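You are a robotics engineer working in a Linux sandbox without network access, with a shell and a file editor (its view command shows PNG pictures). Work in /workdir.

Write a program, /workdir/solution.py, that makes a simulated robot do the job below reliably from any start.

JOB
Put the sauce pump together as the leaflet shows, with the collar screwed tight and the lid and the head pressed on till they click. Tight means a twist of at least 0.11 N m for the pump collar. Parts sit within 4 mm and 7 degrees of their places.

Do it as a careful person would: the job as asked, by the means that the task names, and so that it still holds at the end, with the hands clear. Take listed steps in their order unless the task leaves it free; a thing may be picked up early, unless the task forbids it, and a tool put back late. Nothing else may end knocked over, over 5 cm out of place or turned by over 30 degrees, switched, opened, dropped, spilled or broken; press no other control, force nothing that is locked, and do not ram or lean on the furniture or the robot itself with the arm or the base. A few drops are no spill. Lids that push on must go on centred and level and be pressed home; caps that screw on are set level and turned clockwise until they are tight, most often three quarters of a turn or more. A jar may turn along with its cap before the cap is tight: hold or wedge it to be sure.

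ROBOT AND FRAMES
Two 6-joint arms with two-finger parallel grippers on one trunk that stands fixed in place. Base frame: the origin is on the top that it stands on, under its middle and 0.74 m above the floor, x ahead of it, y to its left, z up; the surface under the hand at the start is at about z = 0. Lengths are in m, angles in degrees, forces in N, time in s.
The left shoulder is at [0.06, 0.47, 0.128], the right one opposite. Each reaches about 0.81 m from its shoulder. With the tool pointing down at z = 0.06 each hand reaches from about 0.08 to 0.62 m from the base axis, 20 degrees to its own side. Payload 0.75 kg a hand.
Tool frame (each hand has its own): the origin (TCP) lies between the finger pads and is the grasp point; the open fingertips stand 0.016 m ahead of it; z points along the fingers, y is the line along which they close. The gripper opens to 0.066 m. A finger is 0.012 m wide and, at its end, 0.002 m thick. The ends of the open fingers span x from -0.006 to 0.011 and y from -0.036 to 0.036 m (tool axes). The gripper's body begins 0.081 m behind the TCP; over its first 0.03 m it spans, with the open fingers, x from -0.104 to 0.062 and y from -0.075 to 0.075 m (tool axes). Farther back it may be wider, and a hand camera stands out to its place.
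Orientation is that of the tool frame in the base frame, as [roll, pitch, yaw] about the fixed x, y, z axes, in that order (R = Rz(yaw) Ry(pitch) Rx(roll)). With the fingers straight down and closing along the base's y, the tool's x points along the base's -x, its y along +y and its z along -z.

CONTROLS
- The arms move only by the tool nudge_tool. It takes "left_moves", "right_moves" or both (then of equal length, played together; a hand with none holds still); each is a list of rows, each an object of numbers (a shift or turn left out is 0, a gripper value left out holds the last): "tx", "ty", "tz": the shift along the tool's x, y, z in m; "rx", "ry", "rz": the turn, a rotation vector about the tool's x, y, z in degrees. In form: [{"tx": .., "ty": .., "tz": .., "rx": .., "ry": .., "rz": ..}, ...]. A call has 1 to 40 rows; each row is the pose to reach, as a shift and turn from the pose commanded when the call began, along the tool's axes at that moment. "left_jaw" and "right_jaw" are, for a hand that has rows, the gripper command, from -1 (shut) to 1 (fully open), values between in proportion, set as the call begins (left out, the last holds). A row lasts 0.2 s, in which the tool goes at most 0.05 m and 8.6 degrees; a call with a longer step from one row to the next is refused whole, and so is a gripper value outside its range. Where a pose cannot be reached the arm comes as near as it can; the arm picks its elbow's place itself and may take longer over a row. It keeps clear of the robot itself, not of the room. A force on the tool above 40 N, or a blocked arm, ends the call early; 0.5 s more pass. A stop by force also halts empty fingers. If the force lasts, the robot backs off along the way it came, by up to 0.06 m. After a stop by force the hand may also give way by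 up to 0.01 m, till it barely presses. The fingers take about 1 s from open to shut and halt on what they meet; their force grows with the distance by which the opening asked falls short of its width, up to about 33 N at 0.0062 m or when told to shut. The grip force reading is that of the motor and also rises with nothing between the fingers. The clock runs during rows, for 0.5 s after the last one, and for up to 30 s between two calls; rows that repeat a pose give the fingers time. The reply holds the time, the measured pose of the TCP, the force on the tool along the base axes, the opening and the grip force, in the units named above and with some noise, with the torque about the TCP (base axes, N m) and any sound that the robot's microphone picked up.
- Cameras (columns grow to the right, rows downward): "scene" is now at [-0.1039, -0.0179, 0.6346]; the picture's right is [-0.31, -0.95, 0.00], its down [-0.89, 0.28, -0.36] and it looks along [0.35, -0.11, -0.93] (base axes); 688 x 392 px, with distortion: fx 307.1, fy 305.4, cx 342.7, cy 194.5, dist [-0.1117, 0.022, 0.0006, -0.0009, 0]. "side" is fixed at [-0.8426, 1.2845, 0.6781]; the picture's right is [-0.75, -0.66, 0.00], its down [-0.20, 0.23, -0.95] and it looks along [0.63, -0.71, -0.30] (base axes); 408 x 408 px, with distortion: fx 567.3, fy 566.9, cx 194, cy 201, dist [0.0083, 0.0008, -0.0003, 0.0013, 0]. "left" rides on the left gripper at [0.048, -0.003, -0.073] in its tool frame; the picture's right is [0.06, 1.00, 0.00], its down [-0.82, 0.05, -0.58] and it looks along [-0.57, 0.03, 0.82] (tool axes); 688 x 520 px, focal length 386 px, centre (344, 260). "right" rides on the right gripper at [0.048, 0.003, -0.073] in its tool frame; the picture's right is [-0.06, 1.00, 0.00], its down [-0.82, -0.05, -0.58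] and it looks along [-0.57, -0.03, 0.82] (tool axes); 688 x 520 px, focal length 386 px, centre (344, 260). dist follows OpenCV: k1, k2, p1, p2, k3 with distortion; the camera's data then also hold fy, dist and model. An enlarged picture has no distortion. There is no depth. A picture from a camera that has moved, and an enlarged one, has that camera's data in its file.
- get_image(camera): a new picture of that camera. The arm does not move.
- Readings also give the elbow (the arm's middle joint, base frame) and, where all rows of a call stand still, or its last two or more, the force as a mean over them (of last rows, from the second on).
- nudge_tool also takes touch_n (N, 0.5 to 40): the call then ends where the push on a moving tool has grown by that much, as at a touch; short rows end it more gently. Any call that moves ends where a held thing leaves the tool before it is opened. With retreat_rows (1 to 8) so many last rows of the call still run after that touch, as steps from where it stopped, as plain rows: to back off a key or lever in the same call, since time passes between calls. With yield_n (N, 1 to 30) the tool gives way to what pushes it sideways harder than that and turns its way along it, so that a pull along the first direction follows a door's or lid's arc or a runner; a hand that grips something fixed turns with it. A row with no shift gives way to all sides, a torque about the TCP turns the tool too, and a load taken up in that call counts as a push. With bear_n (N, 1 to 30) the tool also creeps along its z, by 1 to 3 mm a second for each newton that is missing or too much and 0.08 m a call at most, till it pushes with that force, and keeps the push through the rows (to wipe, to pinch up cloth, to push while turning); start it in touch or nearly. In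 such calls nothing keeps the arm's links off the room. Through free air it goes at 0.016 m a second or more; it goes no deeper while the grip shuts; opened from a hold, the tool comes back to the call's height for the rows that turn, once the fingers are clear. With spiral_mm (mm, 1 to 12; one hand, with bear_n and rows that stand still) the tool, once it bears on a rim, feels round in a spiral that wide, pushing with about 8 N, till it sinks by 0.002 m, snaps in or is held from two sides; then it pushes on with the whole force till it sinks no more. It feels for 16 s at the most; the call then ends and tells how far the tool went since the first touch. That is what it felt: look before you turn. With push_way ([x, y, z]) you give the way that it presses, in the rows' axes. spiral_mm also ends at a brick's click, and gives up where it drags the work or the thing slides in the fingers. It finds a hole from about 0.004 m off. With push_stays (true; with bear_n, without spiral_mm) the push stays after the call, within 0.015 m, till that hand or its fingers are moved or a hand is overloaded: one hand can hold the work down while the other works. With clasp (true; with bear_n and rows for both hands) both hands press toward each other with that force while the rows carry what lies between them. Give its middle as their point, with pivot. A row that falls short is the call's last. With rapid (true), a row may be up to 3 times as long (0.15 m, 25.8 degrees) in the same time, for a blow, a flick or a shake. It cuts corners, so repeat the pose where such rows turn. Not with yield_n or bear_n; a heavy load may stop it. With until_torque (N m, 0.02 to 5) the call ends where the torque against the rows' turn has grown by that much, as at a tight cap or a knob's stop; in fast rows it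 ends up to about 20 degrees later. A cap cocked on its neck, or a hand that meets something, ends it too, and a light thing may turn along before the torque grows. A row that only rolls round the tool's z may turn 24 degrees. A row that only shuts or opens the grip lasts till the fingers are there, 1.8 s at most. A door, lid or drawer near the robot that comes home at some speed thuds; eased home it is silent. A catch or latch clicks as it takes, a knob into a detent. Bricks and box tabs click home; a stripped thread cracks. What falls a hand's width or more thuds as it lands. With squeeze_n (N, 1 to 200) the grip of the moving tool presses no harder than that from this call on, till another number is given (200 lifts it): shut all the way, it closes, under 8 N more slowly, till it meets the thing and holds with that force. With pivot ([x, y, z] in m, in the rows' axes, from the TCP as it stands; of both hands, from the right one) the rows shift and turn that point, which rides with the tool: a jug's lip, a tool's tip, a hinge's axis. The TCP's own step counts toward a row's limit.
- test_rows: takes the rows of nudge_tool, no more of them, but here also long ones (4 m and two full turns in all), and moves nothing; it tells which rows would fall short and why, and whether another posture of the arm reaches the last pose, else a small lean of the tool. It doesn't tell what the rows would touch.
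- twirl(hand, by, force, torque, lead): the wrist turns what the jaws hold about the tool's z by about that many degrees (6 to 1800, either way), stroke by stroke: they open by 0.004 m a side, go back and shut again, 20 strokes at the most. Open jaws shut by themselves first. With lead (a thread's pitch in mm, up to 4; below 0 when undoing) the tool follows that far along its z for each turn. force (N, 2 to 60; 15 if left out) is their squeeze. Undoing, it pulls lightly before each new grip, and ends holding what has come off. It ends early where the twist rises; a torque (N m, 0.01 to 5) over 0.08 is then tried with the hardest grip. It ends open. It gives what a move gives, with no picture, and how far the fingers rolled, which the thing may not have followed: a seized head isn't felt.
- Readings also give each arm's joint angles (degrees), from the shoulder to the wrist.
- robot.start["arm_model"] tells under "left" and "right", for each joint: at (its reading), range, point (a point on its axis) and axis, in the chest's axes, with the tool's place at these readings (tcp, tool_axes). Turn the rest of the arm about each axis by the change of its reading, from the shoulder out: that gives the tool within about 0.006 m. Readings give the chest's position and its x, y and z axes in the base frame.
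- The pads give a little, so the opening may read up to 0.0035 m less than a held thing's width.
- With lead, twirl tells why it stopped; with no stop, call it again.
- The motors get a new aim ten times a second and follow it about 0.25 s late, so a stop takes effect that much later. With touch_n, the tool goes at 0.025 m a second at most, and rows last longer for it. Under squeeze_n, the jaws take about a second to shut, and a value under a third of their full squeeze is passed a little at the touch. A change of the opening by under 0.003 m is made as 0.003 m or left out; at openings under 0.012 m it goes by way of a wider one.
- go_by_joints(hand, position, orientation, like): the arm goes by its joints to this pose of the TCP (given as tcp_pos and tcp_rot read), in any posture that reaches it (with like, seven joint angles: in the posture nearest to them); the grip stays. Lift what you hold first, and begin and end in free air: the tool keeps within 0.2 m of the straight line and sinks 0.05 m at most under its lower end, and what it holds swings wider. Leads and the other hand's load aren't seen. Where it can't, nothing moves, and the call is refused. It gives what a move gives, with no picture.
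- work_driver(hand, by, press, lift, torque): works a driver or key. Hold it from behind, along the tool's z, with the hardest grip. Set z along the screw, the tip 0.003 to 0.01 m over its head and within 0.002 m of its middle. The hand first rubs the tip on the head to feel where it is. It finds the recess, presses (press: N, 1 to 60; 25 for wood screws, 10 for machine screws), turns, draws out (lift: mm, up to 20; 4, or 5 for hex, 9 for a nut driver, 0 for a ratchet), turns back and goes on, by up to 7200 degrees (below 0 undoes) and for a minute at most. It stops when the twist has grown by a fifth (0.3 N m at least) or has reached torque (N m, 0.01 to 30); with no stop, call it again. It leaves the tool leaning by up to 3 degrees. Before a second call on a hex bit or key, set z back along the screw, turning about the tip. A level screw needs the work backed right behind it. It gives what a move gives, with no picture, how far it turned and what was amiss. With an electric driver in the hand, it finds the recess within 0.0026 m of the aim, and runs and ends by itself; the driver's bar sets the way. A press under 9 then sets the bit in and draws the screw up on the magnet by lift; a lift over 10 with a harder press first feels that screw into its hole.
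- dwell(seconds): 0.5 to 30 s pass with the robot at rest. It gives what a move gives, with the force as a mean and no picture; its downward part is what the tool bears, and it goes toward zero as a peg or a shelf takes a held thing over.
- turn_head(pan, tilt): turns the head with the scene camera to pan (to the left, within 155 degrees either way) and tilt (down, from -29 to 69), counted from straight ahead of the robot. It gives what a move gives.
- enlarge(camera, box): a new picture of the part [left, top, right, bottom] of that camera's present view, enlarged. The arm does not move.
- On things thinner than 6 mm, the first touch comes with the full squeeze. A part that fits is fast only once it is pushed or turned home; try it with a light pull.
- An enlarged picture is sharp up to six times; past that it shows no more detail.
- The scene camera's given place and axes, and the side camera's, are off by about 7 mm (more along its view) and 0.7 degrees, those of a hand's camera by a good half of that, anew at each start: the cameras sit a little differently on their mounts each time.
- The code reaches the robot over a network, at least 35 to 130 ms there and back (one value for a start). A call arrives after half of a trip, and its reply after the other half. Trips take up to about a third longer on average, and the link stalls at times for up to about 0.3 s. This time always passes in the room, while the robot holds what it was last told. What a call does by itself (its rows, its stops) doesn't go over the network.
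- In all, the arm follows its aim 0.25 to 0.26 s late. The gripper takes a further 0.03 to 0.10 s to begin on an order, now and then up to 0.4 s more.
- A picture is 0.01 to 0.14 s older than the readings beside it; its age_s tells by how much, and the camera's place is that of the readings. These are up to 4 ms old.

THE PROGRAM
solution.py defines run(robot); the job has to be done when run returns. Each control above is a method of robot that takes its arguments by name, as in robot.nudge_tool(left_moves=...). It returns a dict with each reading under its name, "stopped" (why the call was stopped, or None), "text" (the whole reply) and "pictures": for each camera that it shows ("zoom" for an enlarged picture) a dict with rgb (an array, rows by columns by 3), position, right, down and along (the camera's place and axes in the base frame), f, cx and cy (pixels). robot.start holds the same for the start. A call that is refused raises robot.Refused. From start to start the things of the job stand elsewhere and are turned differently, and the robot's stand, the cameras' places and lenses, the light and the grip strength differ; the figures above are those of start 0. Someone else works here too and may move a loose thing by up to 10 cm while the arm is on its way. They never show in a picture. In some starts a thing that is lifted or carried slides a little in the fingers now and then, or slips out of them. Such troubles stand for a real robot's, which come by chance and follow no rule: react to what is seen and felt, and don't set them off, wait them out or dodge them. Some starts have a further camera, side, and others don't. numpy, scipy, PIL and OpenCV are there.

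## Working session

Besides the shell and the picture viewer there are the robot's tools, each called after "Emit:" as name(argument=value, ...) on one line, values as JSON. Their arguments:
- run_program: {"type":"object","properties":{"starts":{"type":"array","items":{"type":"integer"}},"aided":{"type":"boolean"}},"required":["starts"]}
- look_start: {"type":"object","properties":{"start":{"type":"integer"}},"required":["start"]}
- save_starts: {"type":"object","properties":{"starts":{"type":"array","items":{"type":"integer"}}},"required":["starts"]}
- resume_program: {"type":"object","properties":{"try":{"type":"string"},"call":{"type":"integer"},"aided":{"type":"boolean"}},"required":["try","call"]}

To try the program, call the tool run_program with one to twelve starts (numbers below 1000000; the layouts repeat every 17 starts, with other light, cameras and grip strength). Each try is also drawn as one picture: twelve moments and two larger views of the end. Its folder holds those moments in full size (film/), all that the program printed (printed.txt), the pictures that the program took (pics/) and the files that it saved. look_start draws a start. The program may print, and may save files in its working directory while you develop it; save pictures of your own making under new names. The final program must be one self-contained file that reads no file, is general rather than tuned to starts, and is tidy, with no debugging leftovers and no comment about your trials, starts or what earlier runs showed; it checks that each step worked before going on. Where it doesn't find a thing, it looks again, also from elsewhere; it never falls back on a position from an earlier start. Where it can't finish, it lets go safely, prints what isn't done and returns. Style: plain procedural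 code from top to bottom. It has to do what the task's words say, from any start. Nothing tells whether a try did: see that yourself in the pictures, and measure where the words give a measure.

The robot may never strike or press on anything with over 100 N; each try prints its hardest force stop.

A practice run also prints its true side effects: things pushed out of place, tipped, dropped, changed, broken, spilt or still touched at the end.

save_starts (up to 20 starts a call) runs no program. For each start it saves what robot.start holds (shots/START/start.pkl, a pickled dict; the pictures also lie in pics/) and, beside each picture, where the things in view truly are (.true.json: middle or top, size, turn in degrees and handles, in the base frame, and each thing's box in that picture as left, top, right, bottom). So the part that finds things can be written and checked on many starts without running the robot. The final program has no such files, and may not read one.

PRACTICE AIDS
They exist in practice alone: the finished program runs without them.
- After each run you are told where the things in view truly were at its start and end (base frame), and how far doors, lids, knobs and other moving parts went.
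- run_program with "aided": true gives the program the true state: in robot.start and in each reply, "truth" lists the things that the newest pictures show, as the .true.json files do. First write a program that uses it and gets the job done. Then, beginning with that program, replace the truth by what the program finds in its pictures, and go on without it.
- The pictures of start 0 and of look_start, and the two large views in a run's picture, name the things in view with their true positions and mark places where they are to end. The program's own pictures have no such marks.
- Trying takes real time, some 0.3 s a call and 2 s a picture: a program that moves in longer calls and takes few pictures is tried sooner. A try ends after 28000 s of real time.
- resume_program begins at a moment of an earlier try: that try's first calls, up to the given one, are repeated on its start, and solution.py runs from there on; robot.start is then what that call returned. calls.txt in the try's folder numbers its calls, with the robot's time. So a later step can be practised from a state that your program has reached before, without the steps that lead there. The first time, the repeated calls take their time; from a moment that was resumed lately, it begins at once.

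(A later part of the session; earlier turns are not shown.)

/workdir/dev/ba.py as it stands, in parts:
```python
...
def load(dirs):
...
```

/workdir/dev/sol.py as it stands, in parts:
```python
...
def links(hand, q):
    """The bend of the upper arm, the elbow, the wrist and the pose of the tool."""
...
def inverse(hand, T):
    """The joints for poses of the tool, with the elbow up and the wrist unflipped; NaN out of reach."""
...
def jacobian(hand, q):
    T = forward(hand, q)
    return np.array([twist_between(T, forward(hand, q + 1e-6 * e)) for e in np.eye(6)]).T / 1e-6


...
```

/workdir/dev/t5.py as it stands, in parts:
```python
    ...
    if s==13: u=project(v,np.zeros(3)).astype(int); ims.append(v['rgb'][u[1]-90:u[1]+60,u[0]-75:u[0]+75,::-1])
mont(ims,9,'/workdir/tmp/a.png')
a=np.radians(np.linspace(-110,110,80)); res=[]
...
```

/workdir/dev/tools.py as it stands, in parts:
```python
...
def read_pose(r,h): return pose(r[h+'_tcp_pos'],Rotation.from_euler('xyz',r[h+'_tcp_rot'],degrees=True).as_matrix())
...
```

```bash
cd /workdir && cat src/20_arm.py src/30_vision.py
```

```text
# ---------------------------------------------------------------- arm model

SIDE = {'left': 1, 'right': -1}
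OTHER = {'left': 'right', 'right': 'left'}
LOWEST = np.array([-150, -60, 8, -168, 20, -168]) * DEG
HIGHEST = np.array([150, 66, 165, 168, 122, 168]) * DEG
FULL_WIDTH = 0.066
ARMS = {}  # hand -> joints, opening, and what is known of the errors of its readings


def finger_spheres():
    rows = []
    for z, radius, count in ((13.5, 2.3, 3), (9.5, 2.3, 3), (5, 2.7, 3), (0, 3.2, 3), (-5.5, 3.7, 3), (-12, 4.5, 3),
                             (-19, 5.4, 3), (-27, 6.5, 3), (-36, 8.5, 3), (-48, 12, 3), (-66, 17, 2)):
        back = min(15.7 - z, 70)
        rows += [(x, radius, z, radius) for x in np.linspace(radius - 1.5 - 0.22 * back, 9.5 + 0.25 * back - radius, count)]
    return np.array(rows) * MM


FINGER = finger_spheres()
PALM = np.array([(x, y, -91, 22) for x in (-12, 12) for y in (-58, -29, 0, 29, 58)] +
                [(-80, 0, -116, 32), (-45, 0, -115, 20), (51, 0, -76, 15), (0, 0, -125, 36), (0, 0, -162, 36)]) * MM
FINGER_COUNT = 2 * len(FINGER)


def links(hand, q):
    """The bend of the upper arm, the elbow, the wrist and the pose of the tool."""
    upper = spin(2, q[..., 0]) @ spin(1, q[..., 1])
    lower = upper @ spin(1, q[..., 2])
    axes = lower @ spin(2, q[..., 3]) @ spin(1, q[..., 4]) @ spin(2, q[..., 5])
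    bend = [0.06, 0.47 * SIDE[hand], 0.128] + 0.3 * upper[..., 2]
    elbow = bend + 0.06 * upper[..., 0]
    wrist = elbow + 0.3 * lower[..., 2]
    return bend, elbow, wrist, pose(wrist + 0.2 * axes[..., 2], axes)


def forward(hand, q):
    return links(hand, np.asarray(q))[3]


def inverse(hand, T):
    """The joints for poses of the tool, with the elbow up and the wrist unflipped; NaN out of reach."""
    d = T[..., :3, 3] - 0.2 * T[..., :3, 2] - [0.06, 0.47 * SIDE[hand], 0.128]
    span, upper = norm(d, axis=-1), np.hypot(0.06, 0.3)
    waist, slope = np.arctan2(d[..., 1], d[..., 0]), np.arccos(d[..., 2] / span)
    with np.errstate(invalid='ignore'):
        shoulder = slope - np.arccos((upper ** 2 + span ** 2 - 0.09) / (2 * upper * span)) - np.arctan2(0.06, 0.3)
        forearm = slope + np.arccos((0.09 + span ** 2 - upper ** 2) / (0.6 * span))
    M = np.swapaxes(spin(2, waist) @ spin(1, forearm), -1, -2) @ T[..., :3, :3]
    return np.stack([waist, shoulder, forearm - shoulder, np.arctan2(M[..., 1, 2], M[..., 0, 2]),
                     np.arccos(M[..., 2, 2].clip(-1, 1)), np.arctan2(M[..., 2, 1], -M[..., 2, 0])], -1)


def jacobian(hand, q):
    T = forward(hand, q)
    return np.array([twist_between(T, forward(hand, q + 1e-6 * e)) for e in np.eye(6)]).T / 1e-6


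def joint_margin(q):
    return np.nan_to_num(np.minimum(q - LOWEST, HIGHEST - q), nan=-1).min(-1)


def arm_spheres(hand, q, width, tool=None):
    """Centres and radii of spheres that fill the fingers, the palm and the links, in that order."""
    bend, elbow, wrist, T = links(hand, q)
    finger = FINGER + [0, width / 2, 0, 0]
    own = np.vstack([finger, finger * [1, -1, 1, 1], PALM])
    forearm = [elbow + t * (wrist - elbow) for t in np.linspace(0, 1, 7)]
    centres = np.concatenate([apply(T if tool is None else tool, own[:, :3]), np.stack(forearm + [bend], -2)], -2)
    return centres, np.r_[own[:, 3], np.full(7, 0.045), 0.03]


# ---------------------------------------------------------------- fitting shapes to pictures

FINGER_LINES = np.array([[(9.28, 33, 15.6), (-0.8, 33, 15.68)], [(-0.8, 33, 15.68), (-10.2, 33, -40)],
                         [(9.28, 33, 15.6), (19.16, 33, -25)], [(9.28, 34.3, 15.6), (19.5, 44.84, -25)]]) * MM


def solid_edges(at, profile, eye, step):
    eye, steps = eye - at, np.diff(profile, axis=0)
    normals = unit(steps[:, ::-1] * [1, -1])
    rows = []
    for i, (r, z) in enumerate(profile[:-1]):
        if r > 0:
            angle = np.linspace(0, 2 * np.pi, max(8, int(2 * np.pi * r / step)), endpoint=False)
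            n = unit(normals[i] + normals[i - 1])
            rows.append(np.broadcast_arrays(angle, r, 0, z, 0, 1, 0, n[0], 0, n[1]))
        n, count = normals[i], int(norm(steps[i] * [1, norm(eye[:2]) / norm(eye)]) / step)
        cosine = (n @ profile[i] - n[1] * eye[2]) / (n[0] * norm(eye[:2]) + 1e-9)
        if n[0] > 0.2 and abs(cosine) < 1 and count:
            t = (np.arange(count) + 0.5) / count
            for sign in (1, -1):
                angle = np.arctan2(eye[1], eye[0]) + sign * np.arccos(cosine)
                rows.append(np.broadcast_arrays(angle, r + t * steps[i, 0], 0, z + t * steps[i, 1],
                                                steps[i, 0], 0, steps[i, 1], n[0], 0, n[1]))
    rows = np.hstack(rows).T
    out = rows[:, 1:].reshape(-1, 3, 3) @ spin(2, -rows[:, 0])
    out[:, 0] += at
    return out


def wire_edges(line, radius, eye):
    middle, along = (line[1:] + line[:-1]) / 2, np.diff(line, axis=0)
    side = unit(np.cross(along, eye - middle))
    return np.vstack([np.stack([middle + s * radius * side, along, 3 * s * side], 1) for s in (1, -1)])


def line_edges(lines, middle, step):
    rows = []
    for a, b in lines:
        points = np.linspace(a, b, int(norm(b - a) / step) + 2)[1:-1]
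        rows.append(np.stack(np.broadcast_arrays(points, b - a, np.sign((a + b) / 2 - middle)), 1))
    return np.vstack(rows)


def ball_edges(sight):
    """The silhouette of the shiny ball and, while it lies on the table, the horizon that it mirrors."""
    angle = np.linspace(0, 2 * np.pi, 40, endpoint=False)
    level = np.c_[np.cos(angle), np.sin(angle), 0 * angle]
    across = unit(np.cross(sight, (0.3, 0.5, 0.1)))
    curves = [level[:, :2] @ [across, np.cross(sight, across)]]
    if FRAMES['ball'][0] is None:
        curves.append(unit(level + sight))
    return np.vstack([np.stack([6.5 * MM * n, np.roll(n, 1, 0) - np.roll(n, -1, 0), n], 1) for n in curves])


def edges(name, eye, step):
    """Place, direction and outward normal of points on the creases and the silhouette of a thing."""
    if name in SIDE:
        return line_edges(np.vstack([FINGER_LINES, FINGER_LINES * [1, -1, 1]]), 0, step)
    if name == 'spring':
        return wire_edges(HELIX, 0.7 * MM, eye)
    if name == 'ball':
        return ball_edges(unit(eye))
    rows = [solid_edges(at, profile, eye, step) for at, profile in SOLIDS.get(name, ())]
    if name == 'head':
        rows.append(wire_edges(np.linspace(SPOUT[:-1], SPOUT[1:], 3, False, axis=1).reshape(-1, 3), SPOUT_RADIUS, eye))
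    if name in BOXES:
        corners = np.c_[tuple(grid(*BOXES[name].T))]
        lines = [(corners[i], corners[i | bit]) for i in range(8) for bit in (1, 2, 4) if not i & bit]
        rows.append(line_edges(lines, BOXES[name].mean(0), 2 * step))
    return np.vstack(rows)


def make_view(rgb, f, centre, camera):
    smooth = cv2.GaussianBlur(16 * np.sqrt(rgb.astype(np.float32) + 6), (0, 0), 1.0)
    gx, gy = (cv2.Sobel(smooth, cv2.CV_32F, dx, 1 - dx, ksize=1, scale=0.5) for dx in (1, 0))
    xx, xy, yy = (cv2.transform(a * b, np.ones((1, 3))) for a, b in ((gx, gx), (gx, gy), (gy, gy)))
    power = xx + yy
    floor = 14 * max(1.0, float(np.median(power[::4, ::4])))
    way = (cv2.phase(xx - yy, 2 * xy) * (24 / np.pi)).astype(np.uint8) % 48
    return dict(rgb=rgb, f=f, centre=np.array(centre) - 0.5, camera=camera, smooth=smooth, way=way,
                strength=power / (power + floor), size=np.array(rgb.shape[1::-1]))


def view_of(picture, camera):
    return make_view(picture['rgb'], picture['f'], (picture['cx'], picture['cy']), camera)


def project(view, P):
    local = apply(inv(world(view['camera'])), P)
    return view['f'] * local[..., :2] / local[..., 2:].clip(0.01) + view['centre']


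def unproject(view, pixels, height):
    """Where the rays through the pixels come down to a height."""
    T = world(view['camera'])
    rays = np.c_[(pixels - view['centre']) / view['f'], np.ones(len(pixels))] @ T[:3, :3].T
    return T[:3, 3] + rays * (height - T[2, 3]) / rays[:, 2:].clip(None, -0.02)


def outline(view, name, spacing=6, alone=False):
    """The edge points of a thing that should show in the view: places, pixels and pixel normals."""
    T, eye = world(name), world(view['camera'])[:3, 3]
    source = apply(inv(T), eye)
    rows = edges(name, source, max(spacing * norm(source) / view['f'], 0.001)) @ T[:3, :3].T
    P = rows[:, 0] + T[:3, 3]
    pixels = project(view, P)
    shown = np.all((pixels > 3) & (pixels < view['size'] - 4), 1)
    if name not in SIDE:
        skip = (set(FRAMES) - {name} if alone else set()) | {'spring', 'ball'}
        shown[shown] = ~hidden((P + 0.0003 * rows[:, 2])[shown], eye, skip)
    along = unit(project(view, P + 1e-4 * unit(rows[:, 1])) - pixels)
    return P[shown], pixels[shown], along[shown, ::-1] * [1, -1]


def sensitivity(view, name, P, free):
    """How the pixels of points on a thing move when the free frames move by their doubt."""
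    T = world(view['camera'])
    local = apply(inv(T), P)
    A = view['f'] / local[:, 2:, None] * (T[:3, :2].T - local[:, :2, None] / local[:, 2:, None] * T[:3, 2])
    blocks = []
    for frame, doubt in free.items():
        sign = (frame in ancestry(name)) - (frame in ancestry(view['camera']))
        blocks.append(sign * doubt * np.dstack([A, np.cross((P - world(frame)[:3, 3])[:, None], A)]))
    return np.dstack(blocks)


def window(image, corner, size, shrink):
    """A part of an image, shrunk, with zeros where it passes the border."""
    part = cv2.warpAffine(image, np.c_[np.eye(2), -corner], [int(s * shrink) for s in size], flags=cv2.INTER_NEAREST)
    return cv2.resize(part, [int(s) for s in size], interpolation=cv2.INTER_AREA) if shrink > 1 else part


def edge_maps(view, corner, size, shrink):
    """For each of twelve directions, how much edge runs across it in a window of the view."""
    way, strength = (window(view[key], corner, size * shrink, 1) for key in ('way', 'strength'))
    gain = np.cos((np.arange(256) + 0.5) * np.pi / 48 - np.arange(12)[:, None] * np.pi / 12) ** 24 - 0.12
    return [cv2.resize(cv2.LUT(way, g) * strength, [int(s) for s in size], interpolation=cv2.INTER_AREA)
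            for g in gain.astype(np.float32)]


def soften(maps, blur):
    return np.sqrt(np.stack([cv2.GaussianBlur(m, (0, 0), blur) for m in maps]).clip(0) + 0.005)


def direction_of(normals):
    return np.round(np.arctan2(normals[:, 1], normals[:, 0]) * 12 / np.pi).astype(int) % 12


def search(view, pixels, normals, J):
    """The step, in units of doubt, that lays the points best on edges; found from coarse to fine."""
    pick = RNG.permutation(len(pixels))[:200]
    pixels, ways, J = pixels[pick], direction_of(normals[pick]), J[pick].reshape(-1, J.shape[2])
    _, spread, basis = np.linalg.svd(J / np.sqrt(len(pick)), full_matrices=False)
    if spread[0] < 2:
        return np.zeros(J.shape[1])
    spread, basis = spread[spread > 0.5], basis[spread > 0.5]
    corner = (pixels.min(0) - 4 * spread[0] - 8).clip(-8).astype(int)
    size = (np.minimum(pixels.max(0) + 4 * spread[0], view['size']) + 8 - corner).astype(int) // 2
    maps, moves = edge_maps(view, corner, size, 2), (basis @ J.T).astype(np.float32)
    blur = max(1.6, spread[0] / 10)
    steps = RNG.normal(size=(3000, len(spread))) * 1.3 * (spread > blur)
    steps[0] = 0
    while True:
        soft = soften(maps, blur / 2)
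        at = (pixels - corner + 0.5).astype(np.float32) + (steps.astype(np.float32) @ moves).reshape(len(steps), -1, 2)
        column, row = (at / 2).astype(np.int32).clip(0, size - 1).transpose(2, 0, 1)
        score = soft[ways, row, column].mean(1)
        best = steps[np.argsort(0.004 * (steps ** 2).sum(1) - score / score.max())[:30]]
        if blur < 1.5:
            return best[0] @ basis
        jitter = RNG.normal(size=(900, len(spread))) * np.minimum(0.8 * blur / spread, 0.5)
        jitter[::30] = 0
        steps, blur = np.repeat(best, 30, 0) + jitter, 0.65 * blur


def edge_offsets(view, pixels, normals, reach):
    """Offsets of the edges met along each point's normal, and how much each is to be believed."""
    s = np.arange(-reach - 1, reach + 1.25, 0.5)
    strips = []
    for side in (-2, 0, 2):
        at = pixels[:, None] + side * normals[:, None, ::-1] * [1, -1] + s[:, None] * normals[:, None]
        strips.append(cv2.remap(view['smooth'], at.astype(np.float32), None, cv2.INTER_LINEAR, None, cv2.BORDER_REPLICATE))
    mean = sum(strips) / 3
    slope = norm(mean[:, 2:] - mean[:, :-2], axis=2)
    askew = norm(strips[0] - strips[2], axis=2)[:, 2:-2] / 4
    left, middle, right = slope[:, :-2], slope[:, 1:-1], slope[:, 2:]
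    offset = s[2:-2] + 0.25 * np.clip((left - right) / np.minimum(left - 2 * middle + right, -1e-6), -1, 1)
    peak = (middle >= left) & (middle > right) & (middle > 1.2)
    return offset, peak * middle ** 2 / (middle ** 2 + 12 + 6 * askew ** 2)


def model(view, names, free):
    rows = [(name, *outline(view, name)) for name in names]
    return (np.vstack([row[2] for row in rows]), np.vstack([row[3] for row in rows]),
            np.vstack([sensitivity(view, name, P, free) for name, P, _, _ in rows]))


def refine(models, tolerance, pull, information):
    """One round of robust least squares on (view, pixels, normals, sensitivity); gives step, information, matches."""
    found = [edge_offsets(view, pixels, normals, int(3 * tolerance + 1)) for view, pixels, normals, _ in models]
    offset, belief = (np.vstack(column) for column in zip(*found))
    J = np.vstack([np.einsum('ij,ijk->ik', normals, J) for _, _, normals, J in models])
    step = np.zeros(J.shape[1])
    for _ in range(6):
        weight = belief * np.exp(-0.5 * ((offset - (J @ step)[:, None]) / tolerance) ** 2)
        weight /= (weight.sum(1, keepdims=True) + 0.15) * (2 * tolerance) ** 2
        total = information + J.T @ (J * weight.sum(1, keepdims=True))
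        step = np.linalg.solve(total, J.T @ (weight * offset).sum(1) + pull)
    match = (belief * np.exp(-0.5 * ((offset - (J @ step)[:, None]) / 1.2) ** 2)).max(1)
    return step, total, [part.mean() for part in np.split(match, np.cumsum([len(m[1]) for m in models])[:-1])]


def fit(views, groups, doubts):
    """Moves frames till the groups of things lie on their edges in all views.

    doubts gives for each frame that may move how far off it may be, as (mm, degrees) along and about the
    base axes. The result tells for each view and group what share of its edges was found, NaN if it is out of sight.
    """
    free = {name: np.r_[np.broadcast_to(mm, 3) * MM, np.broadcast_to(deg, 3) * DEG] for name, (mm, deg) in doubts.items()}
    start = {name: FRAMES[name] for name in free}

    def move_to(x):
        for name, step in zip(free, x.reshape(-1, 6)):
            FRAMES[name] = start[name]
            put(name, shifted(world(name), step * free[name]), start[name][0])
        return x

    x, information = np.zeros(6 * len(free)), np.eye(6 * len(free))
    quality, pairs = np.full((len(views), len(groups)), np.nan), []
    for i, j in np.ndindex(quality.shape):
        pixels, normals, J = model(views[i], groups[j], free)
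        if len(pixels) < 15:
            continue
        before, root, total = x, np.linalg.cholesky(inv(information)), information
        x, quality[i, j] = move_to(x + root @ search(views[i], pixels, normals, J @ root)), 0
        for tolerance in (2.5, 1.4):
            found = views[i], *model(views[i], groups[j], free)
            if len(found[1]):
                step, total, (quality[i, j],) = refine([found], tolerance, information @ (before - x), information)
                x = move_to(x + step)
        if quality[i, j] > 0.2:
            information, pairs = total, pairs + [(i, j)]
        else:
            x = move_to(before)
    for tolerance in (1.1, 0.7):
        models = {(i, j): (views[i], *model(views[i], groups[j], free)) for i, j in pairs}
        models = {pair: found for pair, found in models.items() if len(found[1])}
        if models:
            step, _, quality[tuple(zip(*models))] = refine(list(models.values()), tolerance, -x, np.eye(len(x)))
            x = move_to(x + step)
    return quality
```

```bash
cd /workdir && cat src/40_find.py dev/t3.py dev/tools.py dev/data.py
```

```text
# ---------------------------------------------------------------- finding things

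COLOUR = {'leaflet': 'white', 'works board': 'grey', 'cap board': 'grey', 'pot': 'white', 'lid': 'black',
          'collar': 'brown', 'head': 'brown', 'barrel': 'white', 'plunger': 'red', 'spring': 'glint', 'ball': 'glint'}
FLAT = ('leaflet', *BOARDS, 'pot')
WALL = 0.61


def ramp(value, zero, one):
    return np.clip((value - zero) / (one - zero), 0, 1)


def colour_maps(view):
    """How well each pixel suits each colour, judged against the wood of the table around it."""
    if 'colours' not in view:
        red, green, blue = cv2.split(np.log(cv2.GaussianBlur(view['rgb'], (0, 0), 1.0).astype(np.float32) + 8))
        warm, yellow = red - green, green - blue
        wood = (warm > 0.1) & (yellow > 0.2) & (green > np.log(50))
        wood[0, 0] = True
        warm, yellow = warm - np.median(warm[wood]), yellow - np.median(yellow[wood])
        wood = (wood & (np.abs(warm) < 0.09) & (np.abs(yellow) < 0.12)).astype(np.float32)
        total, weight = (cv2.GaussianBlur(cv2.resize(m, (64, 48), interpolation=cv2.INTER_AREA), (0, 0), 3)
                         for m in (green * wood, wood))
        light = green - cv2.resize((total + 1e-3 * total.mean()) / (weight + 1e-3 * weight.mean() + 1e-12), view['size'])
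        plain = ramp(warm + yellow, -0.2, -0.4) * view['rgb'].any(2)
        corners = cv2.cornerMinEigenVal(cv2.cvtColor(view['smooth'], cv2.COLOR_RGB2GRAY), 5)
        view['colours'] = dict(
            white=plain * ramp(light, -0.15, 0.15), black=plain * ramp(light, -0.6, -0.9),
            grey=plain * ramp(light, 0.15, -0.05) * ramp(light, -1.0, -0.7), red=ramp(warm, 0.35, 0.6),
            brown=ramp(warm, 0.02, 0.12) * ramp(warm, 0.6, 0.4) * ramp(light, -0.2, -0.45),
            glint=ramp(np.sqrt(corners.clip(0)), 2, 6))
    return view['colours']


def resting_axes(name):
    """The ways in which a thing can lie or stand."""
    yaw, flip = spin(2, np.arange(0, 360, 12) * DEG), spin(1, np.array([0, np.pi]))
    side = yaw @ spin(1, np.pi / 2)
    return {'leaflet': spin(2, np.arange(-16, 17, 4) * DEG) @ spin(1, 30 * DEG),
            'works board': spin(2, np.arange(0, 360, 5) * DEG), 'cap board': spin(2, np.arange(0, 360, 5) * DEG),
            'pot': flip[:1], 'ball': flip[:1], 'lid': flip, 'spring': [flip[0], *side[:15]],
            'collar': [*flip, *side[::2], *yaw[::5] @ spin(1, 14 * DEG)],
            'barrel': [flip[0], *side, *yaw[::2] @ spin(1, 70 * DEG)], 'plunger': [flip[0], *side],
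            'head': [*yaw, *yaw @ flip[1], *side @ spin(2, 78 * DEG), *side @ spin(2, -78 * DEG)]}[name]


def rest_on_ray(view, name, axes, pixel):
    """The pose of a thing that rests on the table or a board with its middle seen at the pixel."""
    points = (SKIN[name] - MIDDLE[name]) @ axes.T
    height = 0.008 * (name == 'leaflet') - points[:, 2].min()
    place = unproject(view, pixel[None], height + 0.008)[0]
    if name in FLAT or floor_distance(place * [1, 1, 0] + 0.009 * UP) > 0.002:
        place = unproject(view, pixel[None], height)[0]
    return pose(place - axes @ MIDDLE[name], axes)


def open_ground(view, name):
    """Where the view shows table that no known thing covers, on a coarse grid of pixels."""
    pixels = np.c_[tuple(grid(*[np.arange(2, n, 5) for n in view['size']]))]
    P = unproject(view, pixels, 0.0095)
    far = world('leaflet')[0, 3] + 0.17 if 'leaflet' in FRAMES else 1.5
    free = (np.abs(P[:, 1]) < np.where(P[:, 0] < 0.1, 0.36, WALL - 0.03)) & (P[:, 0] > -0.2) & (P[:, 0] < far)
    free[free] = ~hidden(P[free], world(view['camera'])[:3, 3], BOARDS)
    if name in FLAT:
        free &= floor_distance(P) > 0.005
    free = cv2.erode(free.reshape(len(np.unique(pixels[:, 0])), -1).T.astype(np.float32), np.ones((3, 3)))
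    return cv2.resize(free, view['size'], interpolation=cv2.INTER_NEAREST)


def colour_peaks(view, name, colour, count):
    """The pixels around which there is most of the colour, and the size of the thing there in pixels."""
    T = world(view['camera'])
    blur = min(SIZE[name], 0.011 if name == 'plunger' else 1) * view['f'] / T[2, 3] / 2.5
    shrink = max(1, int(blur / 2))
    amount = cv2.GaussianBlur(window(colour, np.zeros(2), view['size'] // shrink, shrink), (0, 0), blur / shrink)
    rows, columns = np.nonzero((amount == cv2.dilate(amount, np.ones((9, 9)))) & (amount > max(0.03, 0.2 * amount.max())))
    pixels = (np.c_[columns, rows][np.argsort(-amount[rows, columns])[:count]] + 0.5) * shrink
    return zip(pixels, SIZE[name] * view['f'] / (apply(inv(T), unproject(view, pixels, 0.02))[:, 2]))


def guesses(view, name, colour):
    """Scored poses from sliding the outline, in every resting way, about each peak of the colour."""
    found = []
    for peak, radius in colour_peaks(view, name, colour, 8 if name == 'ball' else 4):
        shrink, reach = max(2, int(radius / 16)), 16
        half = int(1.6 * radius / shrink) + reach + 2
        corner, size = (peak - half * shrink).astype(int), np.array([2 * half] * 2)
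        maps = np.concatenate([soften(edge_maps(view, corner, size, shrink), 0.8), [window(colour, corner, size, shrink)]])
        slides = np.lib.stride_tricks.sliding_window_view(maps, (2 * reach + 1,) * 2, (1, 2))

        def mean_over(planes, pixels):
            column, row = (((pixels - corner) / shrink).astype(int) - reach).clip(0, slides.shape[1] - 1).T
            return slides[planes, row, column].mean(0)

        for axes in resting_axes(name):
            put(name, rest_on_ray(view, name, axes, peak))
            _, pixels, normals = outline(view, name, radius / 10, alone=True)
            if len(pixels) > 10:
                inside = project(view, apply(world(name), MIDDLE[name] + 0.8 * (SKIN[name] - MIDDLE[name])))
                score = 2 * mean_over(direction_of(normals), pixels) + mean_over(12, inside)
                offset = (np.array(np.unravel_index(score.argmax(), score.shape))[::-1] - reach) * shrink
                found.append((score.max(), rest_on_ray(view, name, axes, peak + offset)))
    return [T for _, T in sorted(found, key=lambda guess: -guess[0])]


def likeness(view, name, quality):
    """The share of edges found, marked down where the colour is wrong or much of the thing is hidden."""
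    shown = len(outline(view, name)[0]) / (len(outline(view, name, alone=True)[0]) + 1)
    column, row = project(view, apply(world(name), MIDDLE[name] + 0.7 * (SKIN[name] - MIDDLE[name]))).astype(int).clip(
        0, view['size'] - 1).T
    return np.nan_to_num(quality) * ramp(shown, 0, 0.7) * ramp(colour_maps(view)[COLOUR[name]][row, column].mean(), -0.2, 0.3)


def best_fit(view, name, poses, doubt):
    """Fits a thing from each of the poses and keeps the best; gives its likeness."""
    results = [(0, pose())]
    for T in poses:
        put(name, T)
        results.append((likeness(view, name, fit([view], [[name]], {name: doubt})[0, 0]), world(name)))
    score, T = max(results, key=lambda result: result[0])
    put(name, T)
    return score


def find(view, name):
    """Searches the whole view for a thing. It stays among the frames if it is found."""
    FRAMES.pop(name, None)
    colour = colour_maps(view)[COLOUR[name]] * open_ground(view, name)
    doubt = ((6, 6, 6), (0, 0, 2.5)) if name in FLAT else ((3, 3, 2), 0) if name == 'ball' else (3, 6)
    score = best_fit(view, name, guesses(view, name, colour)[:6], doubt)
    if name == 'spring' and score:
        score = best_fit(view, name, world(name) @ pose(axes=spin(2, np.arange(8) * np.pi / 4)), (2, 4))
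    view['score'] = score
    if score < 0.25:
        del FRAMES[name]
    return name in FRAMES


from tools import *
import time
def true_pose_err(n,t):
    T=world(n); c=apply(T,{'head':np.array([0.0245,0,0.0155])}.get(n,MIDDLE[n])); return (c-t['centre'])*1000, np.degrees(lean(T))
ims=[]
for s in map(int,sys.argv[1:]):
    FRAMES.clear(); T=tiles(s); tr={NAME[k]:v for k,v in truth(s).items() if k in NAME}
    put('scene',cam_pose(T[0])); v=stitch(T); fixed(); out=[]; t0=time.time(); off=0
    for n in COLOUR:
        ok=find(v,n)
        if n=='pot' and ok:
            fl=[m for m in FLAT[1:] if m in FRAMES]
            for m in fl: put(m,rest_on_ray(v,m,world(m)[:3,:3],project(v,apply(world(m),MIDDLE[m]))))
            fit([v],[[m] for m in fl],{'scene':((0,0,10),(0.7,0.7,0)),**{m:((6,6,0),(0,0,1)) for m in fl}})
            off=true_pose_err('pot',tr['pot'])[0]*[1,1,0]
        if not ok: out.append('%s MISSING %.2f'%(n,v['score'])); continue
        e,l=true_pose_err(n,tr[n]); e=e-off; l0=tr[n]['tilt']
        bad=(norm(e[:2])>(40 if n in BOXES else 7) or abs(e[2])>5 or min(abs(l-l0),abs(180-l-l0) if n=='spring' else 99)>5) and n not in BOXES or (n in BOXES and norm(e[:2])>40)
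        out.append('%s %.2f'%(n[:3],v['score'])+(' BAD %s %.0f/%d'%(e.round(),l,l0) if bad else ''))
    print(s,'%.0fs'%(time.time()-t0),' '.join(out),flush=True)
    cv2.imwrite(f'/workdir/tmp/f{s}.png',overlay(v,present(FIXED))[350:1000,280:1300])
import sys; sys.path[:0]=['/workdir/dev','/workdir/tmp']
import sol as S; from sol import *; from data import *; from mont import mont
np.set_printoptions(precision=2,suppress=True,linewidth=170)
NAME={'sauce pot':'pot','pot lid':'lid','pump barrel':'barrel','valve ball':'ball','pump spring':'spring','pump plunger':'plunger','pump collar':'collar','pump head':'head','sauce pump works board':'works board','sauce pump cap board':'cap board','sauce pump leaflet':'leaflet'}
def cam_pose(p): return pose(p['position'],Rotation.from_matrix(np.c_[p['right'],p['down'],p['along']]).as_matrix())
def overlay(v,names,scale=1,gain=1):
    im=cv2.resize((255*(v['rgb'][:,:,::-1]/255.)**gain).astype(np.uint8),None,fx=scale,fy=scale,interpolation=cv2.INTER_CUBIC)
    for n in names:
        for p in outline(v,n,8)[1]: cv2.circle(im,tuple(int(a) for a in ((p+0.5)*scale-0.5)*8),8,(0,255,0),-1,cv2.LINE_AA,3)
    return im
def stitch(T):
    f=900; W,H=1500,1200; M=np.zeros((H,W,3),np.uint8)
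    for p in T:
        k=f/p['f']; A=np.array([[k,0,750-k*p['cx']+(k-1)/2],[0,k,560-k*p['cy']+(k-1)/2]])
        cv2.warpAffine(p['rgb'],A,(W,H),M,borderMode=cv2.BORDER_TRANSPARENT)
    return make_view(M,f,(750,560),'scene')
def read_pose(r,h): return pose(r[h+'_tcp_pos'],Rotation.from_euler('xyz',r[h+'_tcp_rot'],degrees=True).as_matrix())
def fixed():
    put('pole',pose((0,0,0),spin(1,-11*DEG)))
    for h in SIDE: put(h+' base',pose((0.06,0.47*SIDE[h],0)))
import json,glob,pickle,numpy as np,cv2
def pic(f):
    p=json.load(open(f+'.json')); p['rgb']=cv2.imread(f+'.png')[:,:,::-1].copy(); return p
def rundir(s): return sorted(glob.glob(f'/workdir/runs/00[89]_start{s}')+glob.glob(f'/workdir/runs/010_start{s}'))[-1]
def tiles(s): return [pic(f[:-4]) for f in sorted(glob.glob(rundir(s)+'/pics/*zoom.png'))[:6]]
def truth(s):
    d={}
    for k in (s%17,s%17+17):
      for f in sorted(glob.glob(f'/workdir/shots/{k}/pics/*.true.json')):
        for t in json.load(open(f))['things']: d[t['name']]=t
    if s%17==7: d['sauce pump cap board']=dict(centre=[0.155,0.17,0.009],tilt=0,yaw=-90); d['sauce pump leaflet']=dict(centre=[0.401,-0.036,0.133],tilt=0,yaw=-90)
    if s%17==10: d['sauce pump leaflet']=dict(centre=[0.5,-0.0,0.133],tilt=0,yaw=-90)
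    if s%17==10: d['valve ball']=dict(centre=[0.253,-0.276,0.015],tilt=0,yaw=0)
    return d
```

View /workdir/start0/pics/000_scene.png

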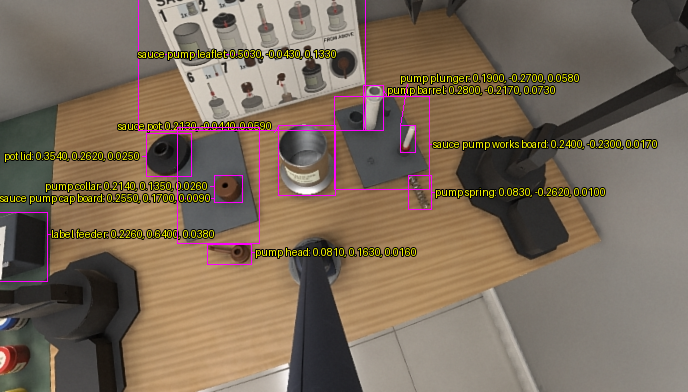

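View /workdir/tmp/f4.png

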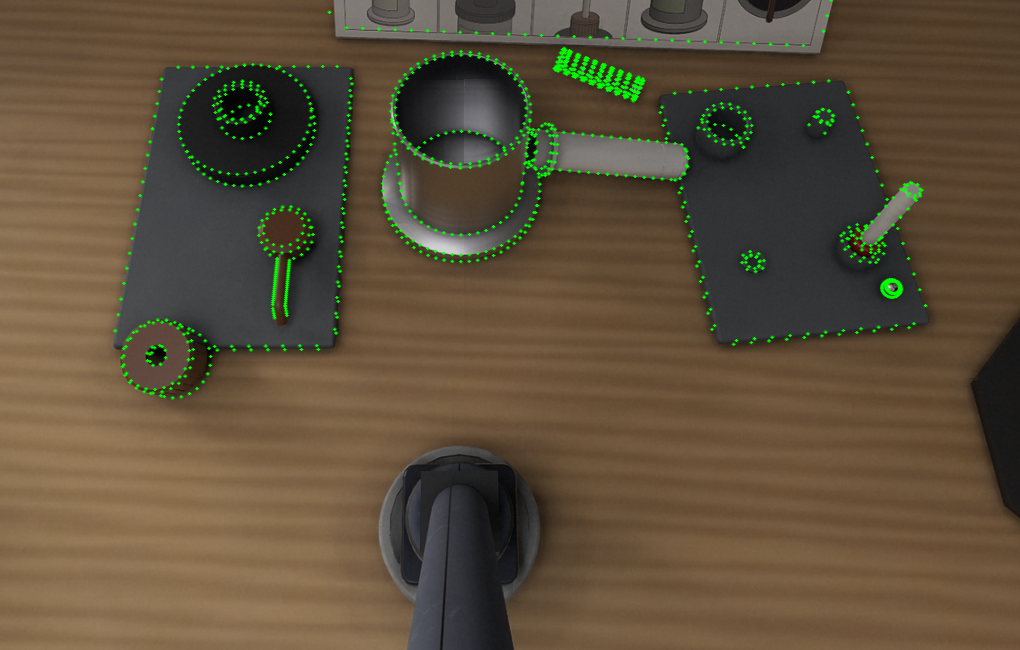

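```bash
cd /workdir && cat solution.py | head -150; cat dev/err2.py | head -80
```

```text
import numpy as np, cv2, pickle, time
from scipy.spatial.transform import Rotation as Rot
np.set_printoptions(precision=4, suppress=True, linewidth=160)
def T_of(p, R):
    T=np.eye(4); T[:3,:3]=R; T[:3,3]=p; return T
def read_pose(r, h):
    return T_of(r[h+'_tcp_pos'], Rot.from_euler('xyz', r[h+'_tcp_rot'], degrees=True).as_matrix())
def row_of(T0, T):
    D=np.linalg.inv(T0)@T
    rv=Rot.from_matrix(D[:3,:3]).as_rotvec(degrees=True)
    return dict(zip(('tx','ty','tz','rx','ry','rz'), map(float,[*D[:3,3],*rv])))
def between(A,B,step=0.03,turn=6.0):
    rv=Rot.from_matrix(A[:3,:3].T@B[:3,:3]).as_rotvec()
    n=int(max(1,np.ceil(np.linalg.norm(B[:3,3]-A[:3,3])/step),np.ceil(np.degrees(np.linalg.norm(rv))/turn)))
    return [T_of(A[:3,3]+(B[:3,3]-A[:3,3])*k/n, A[:3,:3]@Rot.from_rotvec(rv*k/n).as_matrix()) for k in range(1,n+1)]
def aim(p, az, tilt, roll=0):
    R=Rot.from_euler('ZYZ',[az,180-tilt,roll],degrees=True).as_matrix()
    return T_of(p,R)
CMD={}
LOG=[]
def go(robot,h,T,hold=1,**kw):
    P=between(CMD[h],T)+[T]*hold
    while P:
        c,P=P[:40],P[40:]
        r=robot.nudge_tool(**{h+'_moves':[row_of(CMD[h],X) for X in c]},**kw)
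        CMD[h]=c[-1]
    return r
SIDE={'left':1,'right':-1}
LO=np.radians([-175,-104,2,-175,-105,-175]); HI=np.radians([175,70,178,175,126,175])
def rz(a): c,s=np.cos(a),np.sin(a); return np.array([[c,-s,0],[s,c,0],[0,0,1]])
def ry(a): c,s=np.cos(a),np.sin(a); return np.array([[c,0,s],[0,1,0],[-s,0,c]])
def joints(r,h):
    q=np.radians(np.delete(r[h+'_joint angles'],2))
    return q*[-SIDE[h],1,1,-SIDE[h],1,-SIDE[h]]
def fk(h,q):
    S=np.array([0.06,0.47*SIDE[h],0.128])
    E=S+rz(q[0])@ry(q[1])@[0.06,0,0.3]
    F=rz(q[0])@ry(q[1]+q[2])
    W=E+0.3*F[:,2]
    R=F@rz(q[3])@ry(q[4])@rz(q[5])
    return T_of(W+0.2*R[:,2],R)
def ik(h,T):
    d=T[:3,3]-0.2*T[:3,2]-[0.06,0.47*SIDE[h],0.128]
    q1=np.arctan2(d[1],d[0]); L=np.linalg.norm(d); a=np.hypot(0.06,0.3)
    if L>a+0.3-0.003: return []
    up=np.arctan2(np.hypot(d[0],d[1]),d[2])
    q2=up-np.arccos((a*a+L*L-0.09)/(2*a*L))-np.arctan2(0.06,0.3)
    f=up+np.arccos((0.09+L*L-a*a)/(0.6*L))
    M=(rz(q1)@ry(f)).T@T[:3,:3]
    out=[]
    for s in (1,-1):
        q=np.array([q1,q2,f-q2,np.arctan2(s*M[1,2],s*M[0,2]),s*np.arccos(np.clip(M[2,2],-1,1)),np.arctan2(s*M[2,1],-s*M[2,0])])
        if np.all(q>LO) and np.all(q<HI): out.append(q)
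    return out
Q={}
def goq(robot,h,T,hold=1,**kw):
    q=[q for q in ik(h,T) if q[4]>0][0]
    n=2
    while True:
        P=[fk(h,Q[h]+(q-Q[h])*k/n) for k in range(n+1)]
        if all(len(between(A,B,0.04,8))==1 for A,B in zip(P,P[1:])) and np.abs(q-Q[h]).max()/n<np.radians(12): break
        n+=1
    P=P[1:]+[T]*hold
    while P:
        c,P=P[:40],P[40:]
        r=robot.nudge_tool(**{h+'_moves':[row_of(CMD[h],X) for X in c]},**kw)
        CMD[h]=c[-1]
    Q[h]=q
    e=np.degrees(joints(r,h)-q)
    if np.abs(e).max()>2 or r['stopped']: print('DEV',h,np.degrees(q).round(1),e.round(1),r['stopped'])
    return r
def proj(p, X):
    d=np.array(X)-p['position']
    c=np.array([d@p['right'],d@p['down'],d@p['along']])
    x,y=c[:2]/c[2]
    if 'dist' in p:
        k1,k2,p1,p2,k3=p['dist']; r2=x*x+y*y; s=1+k1*r2+k2*r2*r2
        x,y=x*s+2*p1*x*y+p2*(r2+2*x*x), y*s+p1*(r2+2*y*y)+2*p2*x*y
    return np.array([p['f']*x+p['cx'],p.get('fy',p['f'])*y+p['cy']])
def keep(tag,r,state=None):
    LOG.append(dict(tag=tag,r=r,state=state,cmd={k:v.copy() for k,v in CMD.items()}))
def cam_aim(h,target,dist,az,tilt,roll=0):
    R=aim([0,0,0],az,tilt,roll)[:3,:3]
    c=np.array([0.048,0,-0.073]); a=np.array([-0.30,0,0.954])
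    return T_of(np.array(target)-R@(c+a*dist),R)
def ok(h,T):
    qs=[q for q in ik(h,T) if q[4]>np.radians(22)]
    if not qs: return False
    q=qs[0]
    if q[1]<np.radians(-20) or abs(q[3])>1.6: return False
    for k in np.linspace(0,1,12):
        X=fk(h,Q[h]+(q-Q[h])*k)
        P=X@np.array([[0,0,0.016,1],[-0.104,0,-0.08,1],[-0.104,0,-0.13,1],[0.03,0.075,-0.08,1],[0.03,-0.075,-0.08,1],[0.06,0,-0.08,1],[0,0,-0.2,1]]).T
        if P[2].min()<0.175 or P[0].max()>XM[0] or np.hypot(P[0],P[1]).min()<0.12: return False
    return True
XM=[0.4]
def slim(r): return {k:v for k,v in r.items() if k!='pictures'}
def run(robot):
    s=robot.start; t=time.time()
    for h in ('left','right'): CMD[h]=read_pose(s,h); Q[h]=joints(s,h)
    tr={t['name']:np.array(t['centre']) for t in s['truth']}
    XM[0]=tr['sauce pump works board'][0]+0.24
    r=robot.turn_head(pan=0,tilt=62)
    for h in ('left','right'):
        T=aim([0.3,0.42*SIDE[h],0.28],-20*SIDE[h],10); st=goq(robot,h,T)
        st=robot.go_by_joints(hand=h,position=list(map(float,T[:3,3])),orientation=list(map(float,Rot.from_matrix(T[:3,:3]).as_euler('xyz',degrees=True))),like=st[h+'_joint angles']); keep('anchor',st)
    r=robot.get_image(camera='scene'); keep('scene',r,st)
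    for v in (20,144,262):
        for u in (118,341):
            keep('tile',robot.enlarge(camera='scene', box=[u,v,u+229,v+130]),st)
    rng=np.random.default_rng(0)
    for h in ('right','left'):
        for n in range(4):
            for k in range(3000):
                az=-SIDE[h]*70+rng.uniform(-50,50); tilt=rng.uniform(5,60); roll=rng.choice([0,0,180])+rng.uniform(-40,40)
                T=cam_aim(h,tr['sauce pot']+[0,0,0.02],rng.uniform(0.22,0.32),az,tilt,roll)
                if ok(h,T): break
            else: print('none'); continue
            st=goq(robot,h,T)
            if st['stopped']: print(st['text']); return
            keep('hand '+h,robot.get_image(camera=h),st)
            if h=='right':
                u,v=proj(r['pictures']['scene'],(T@[0,0,-0.08,1])[:3]); u=np.clip(u,115,573); v=np.clip(v,66,326)
                if int(tr['sauce pot'][0]*1000)==205: keep('grip',robot.enlarge(camera='scene', box=[int(u-114),int(v-65),int(u+115),int(v+65)]),st)
        q=Q[h].copy()
        for k in range(10):
            q=Q[h]+np.radians(rng.uniform(-1,1,6)*[1,1,1,1.5,1.5,1.5])
            X=fk(h,q); st=robot.nudge_tool(**{h+'_moves':[row_of(CMD[h],X)]*2}); CMD[h]=X; keep('servo '+h,slim(st),q)
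        keep('servo '+h,slim(robot.dwell(seconds=2)),q); Q[h]=q
        st=goq(robot,h,aim([0.3,0.42*SIDE[h],0.28],-20*SIDE[h],10)); keep('park '+h,st)
    print(time.time()-t)
    pickle.dump(LOG,open('log.pkl','wb'))
import sys; sys.path[:0]=['/workdir/dev','/workdir/tmp']
from vis0 import *; import base0
from scipy.optimize import least_squares
np.set_printoptions(precision=2,suppress=True,linewidth=170)
s,F,G=pickle.load(open('/workdir/tmp/ba.pkl','rb'))
def grav(h,q):
    def U(q):
        T=base0.fk(h,q); E=base0.ry(q[1])@[0.06,0,0.3]; W=T[:3,3]-0.2*T[:3,2]
        return 9.81*(0.8*0.7*E[2]+0.7*(E[2]+0.5*(W[2]-0.128-E[2]))+0.9*((T@[-0.012,0,-0.11,1])[2]))
    return np.array([(U(q+1e-4*e)-U(q))/1e-4 for e in np.eye(6)])
for run in sorted({g['run'] for g in G}):
  for h in ('right','left'):
    gs=[g for g in G if g['run']==run and g['cam']==h]
    D=[]
    for g in gs:
        M=F[g['name']+'t'][1]; Tr=g['read']@M; q=[a for a in base0.ik(h,Tr) if a[4]>0][0]
        qc=[a for a in base0.ik(h,g['e']['cmd'][h]) if a[4]>0][0]
        D.append((q,M,F[g['name']][1],grav(h,q),np.sign(qc-q)))
    for mode in range(4):
        def res(x,raw=False):
            out=[]
            for q,M,C,tau,sg in D:
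                dq=np.radians(x[:6]+(mode in(1,3))*x[12:18]*tau+(mode>1)*x[18:24]*sg)
                P=base0.fk(h,q+dq)@inv(M)@pose(x[6:9]*MM,turn(np.radians(x[9:12])))@M; Tt=C@M
                out.append(np.r_[(Tt-P)[:3,3]*1000,Rot.from_matrix(Tt[:3,:3]@P[:3,:3].T).as_rotvec(degrees=True)])
            out=np.array(out)
            if raw: return out
            return np.r_[(out/[1,1,1,.3,.3,.3]).ravel(),x/np.r_[[3]*6,[3]*3,[.4]*3,[1]*6,[1]*6]]
        o=least_squares(res,np.zeros(24),loss='soft_l1'); r=res(o.x,True)
        print(run[-7:],h,mode,'rms',np.sqrt((r**2).mean(0)),'off',o.x[:6],'mount',o.x[6:12], *(['g',o.x[12:18]] if mode in(1,3) else []),*(['b',o.x[18:]] if mode>1 else []))
```

```bash
cd /workdir && cat > dev/t6.py <<'EOF'
from tools import *
import pickle
R=[]
for d in sorted(glob.glob('/workdir/runs/00[89]_*/log.pkl')):
    L=pickle.load(open(d,'rb'))
    for i,e in enumerate(L):
        t=e['tag'].split()
        if t[0] in('servo','hand','park'):
            h=t[1]; r=e['state'] if t[0]=='hand' else e['r']
            q=inverse(h,read_pose(r,h)); c=inverse(h,e['cmd'][h]); J=jacobian(h,q)
            tau=J.T@np.r_[r[h+'_ft_force'],r[h+'_moment']]
            R.append((d,t[0],h,q,c-q,tau))
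print(len(R))
q=np.array([r[3] for r in R]); lag=np.degrees([r[4] for r in R]); tau=np.array([r[5] for r in R]); hs=np.array([r[2] for r in R])
def grav(q):
    b,e,w,T=links('left',q); z=np.array([0,0,1.]); return np.array([e[2],w[2],T[2,2],T[2,0],b[2]])
G=np.array([[(grav(a+1e-5*e)-grav(a))/1e-5 for e in np.eye(6)] for a in q])
for j in range(6):
    A=np.c_[tau[:,j],G[:,j],np.ones(len(q))]
    ok=np.abs(lag).max(1)<3
    x=np.linalg.lstsq(A[ok],lag[ok,j],rcond=1e-3)[0]; res=lag[ok,j]-A[ok]@x
    x1=np.linalg.lstsq(A[ok][:,[0,-1]],lag[ok,j],rcond=None)[0]; res1=lag[ok,j]-A[ok][:,[0,-1]]@x1
    print(j,'coef',x,'kp',-1/np.radians(x[0]),'res',res.std().round(3),'| simple',x1,res1.std().round(3),'tau pct',np.percentile(tau[:,j],[2,15,50,85,98]),'lag pct',np.percentile(lag[:,j],[2,15,50,85,98]))
import matplotlib; matplotlib.use('Agg'); import matplotlib.pyplot as plt
f,a=plt.subplots(2,3,figsize=(12,7))
for j in range(6): a.flat[j].scatter(tau[:,j],lag[:,j],s=6,c=(hs=='left'))
f.savefig('/workdir/tmp/a.png',dpi=80)
EOF
python3 dev/t6.py
```

```text
344
0 coef [-0.19  0.    0.    0.    0.    0.    0.01] kp 299.209300727818 res 0.292 | simple [-0.19  0.01] 0.292 tau pct [-1.26 -0.48 -0.    0.49  1.32] lag pct [-0.51 -0.33  0.02  0.33  0.52]
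1 coef [-0.06  2.24 -3.71  0.66 -0.14  3.48 -1.65] kp 995.6376250408554 res 0.421 | simple [-0.08 -0.65] 0.442 tau pct [-1.41 -0.62  0.27  1.1   2.06] lag pct [-1.6  -1.24 -0.58 -0.21 -0.01]
2 coef [-0.17 -0.    3.1   0.15 -0.    0.    0.36] kp 331.38102434118554 res 0.261 | simple [-0.17 -0.6 ] 0.262 tau pct [-3.41 -2.29  0.17  2.74  3.63] lag pct [-1.53 -1.13 -0.65 -0.11  0.17]
3 coef [-0.11  0.   -0.    0.6  -0.07  0.    0.02] kp 511.90688495637056 res 0.19 | simple [-0.18 -0.01] 0.274 tau pct [-0.6  -0.31 -0.02  0.37  0.73] lag pct [-0.56 -0.31 -0.03  0.26  0.61]
4 coef [ 0.01 -0.   -0.    0.26 -0.02  0.    0.01] kp -4793.079601272896 res 0.25 | simple [ 0.02 -0.06] 0.253 tau pct [-2.39 -1.43  0.    1.54  2.45] lag pct [-0.57 -0.31 -0.05  0.18  0.47]
5 coef [-2.57  0.    0.    0.   -0.02  0.   -0.01] kp 22.302672159761734 res 0.262 | simple [-2.56 -0.01] 0.262 tau pct [-0.16 -0.11  0.    0.12  0.16] lag pct [-0.78 -0.4  -0.01  0.4   0.65]Traceback (most recent call last):
  File "/workdir/dev/t6.py", line 24, in <module>
    import matplotlib; matplotlib.use('Agg'); import matplotlib.pyplot as plt
    ^^^^^^^^^^^^^^^^^
ModuleNotFoundError: No module named 'matplotlib'
```

```bash
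cd /workdir && cat >> dev/tools.py <<'EOF'
def plot(series,W=420,H=300,lines=False,title=''):
    im=np.full((H,W,3),255,np.uint8); X=np.concatenate([s[0] for s in series]); Y=np.concatenate([s[1] for s in series])
    x0,x1,y0,y1=np.nanmin(X),np.nanmax(X)+1e-9,np.nanmin(Y),np.nanmax(Y)+1e-9
    px=lambda x,y:(int(40+(x-x0)/(x1-x0)*(W-50)),int(H-20-(y-y0)/(y1-y0)*(H-40)))
    cv2.line(im,px(x0,0),px(x1,0),(200,200,200)); cv2.line(im,px(0,y0),px(0,y1),(200,200,200))
    for (x,y),c in zip(series,[(200,0,0),(0,0,220),(0,150,0),(0,140,220),(160,0,160),(0,0,0)]*4):
        P=[px(a,b) for a,b in zip(x,y) if np.isfinite(a+b)]
        for p in P: cv2.circle(im,p,2,c,-1)
        if lines: cv2.polylines(im,[np.array(P)],False,c)
    for t,p in (('%.2f'%y1,(0,22)),('%.2f'%y0,(0,H-20)),('%.2f'%x0,(40,H-4)),('%.2f'%x1,(W-50,H-4)),(title,(W//2-40,12))): cv2.putText(im,t,p,0,0.4,(0,0,0))
    return im
def sheet(ims,cols,out='/workdir/tmp/a.png'):
    ims=list(ims)+[np.zeros_like(ims[0])]*(-len(ims)%cols)
    cv2.imwrite(out,np.vstack([np.hstack(ims[i:i+cols]) for i in range(0,len(ims),cols)]))
EOF
sed -i '/matplotlib/,$d' dev/t6.py && cat >> dev/t6.py <<'EOF'
kind=np.array([r[1] for r in R])
sheet([plot([(tau[kind==k,j],lag[kind==k,j]) for k in ('servo','hand','park')],title='q%d'%(j+1)) for j in range(6)],3)
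EOF
python3 dev/t6.py >/dev/null
```

```text
(no output)
```

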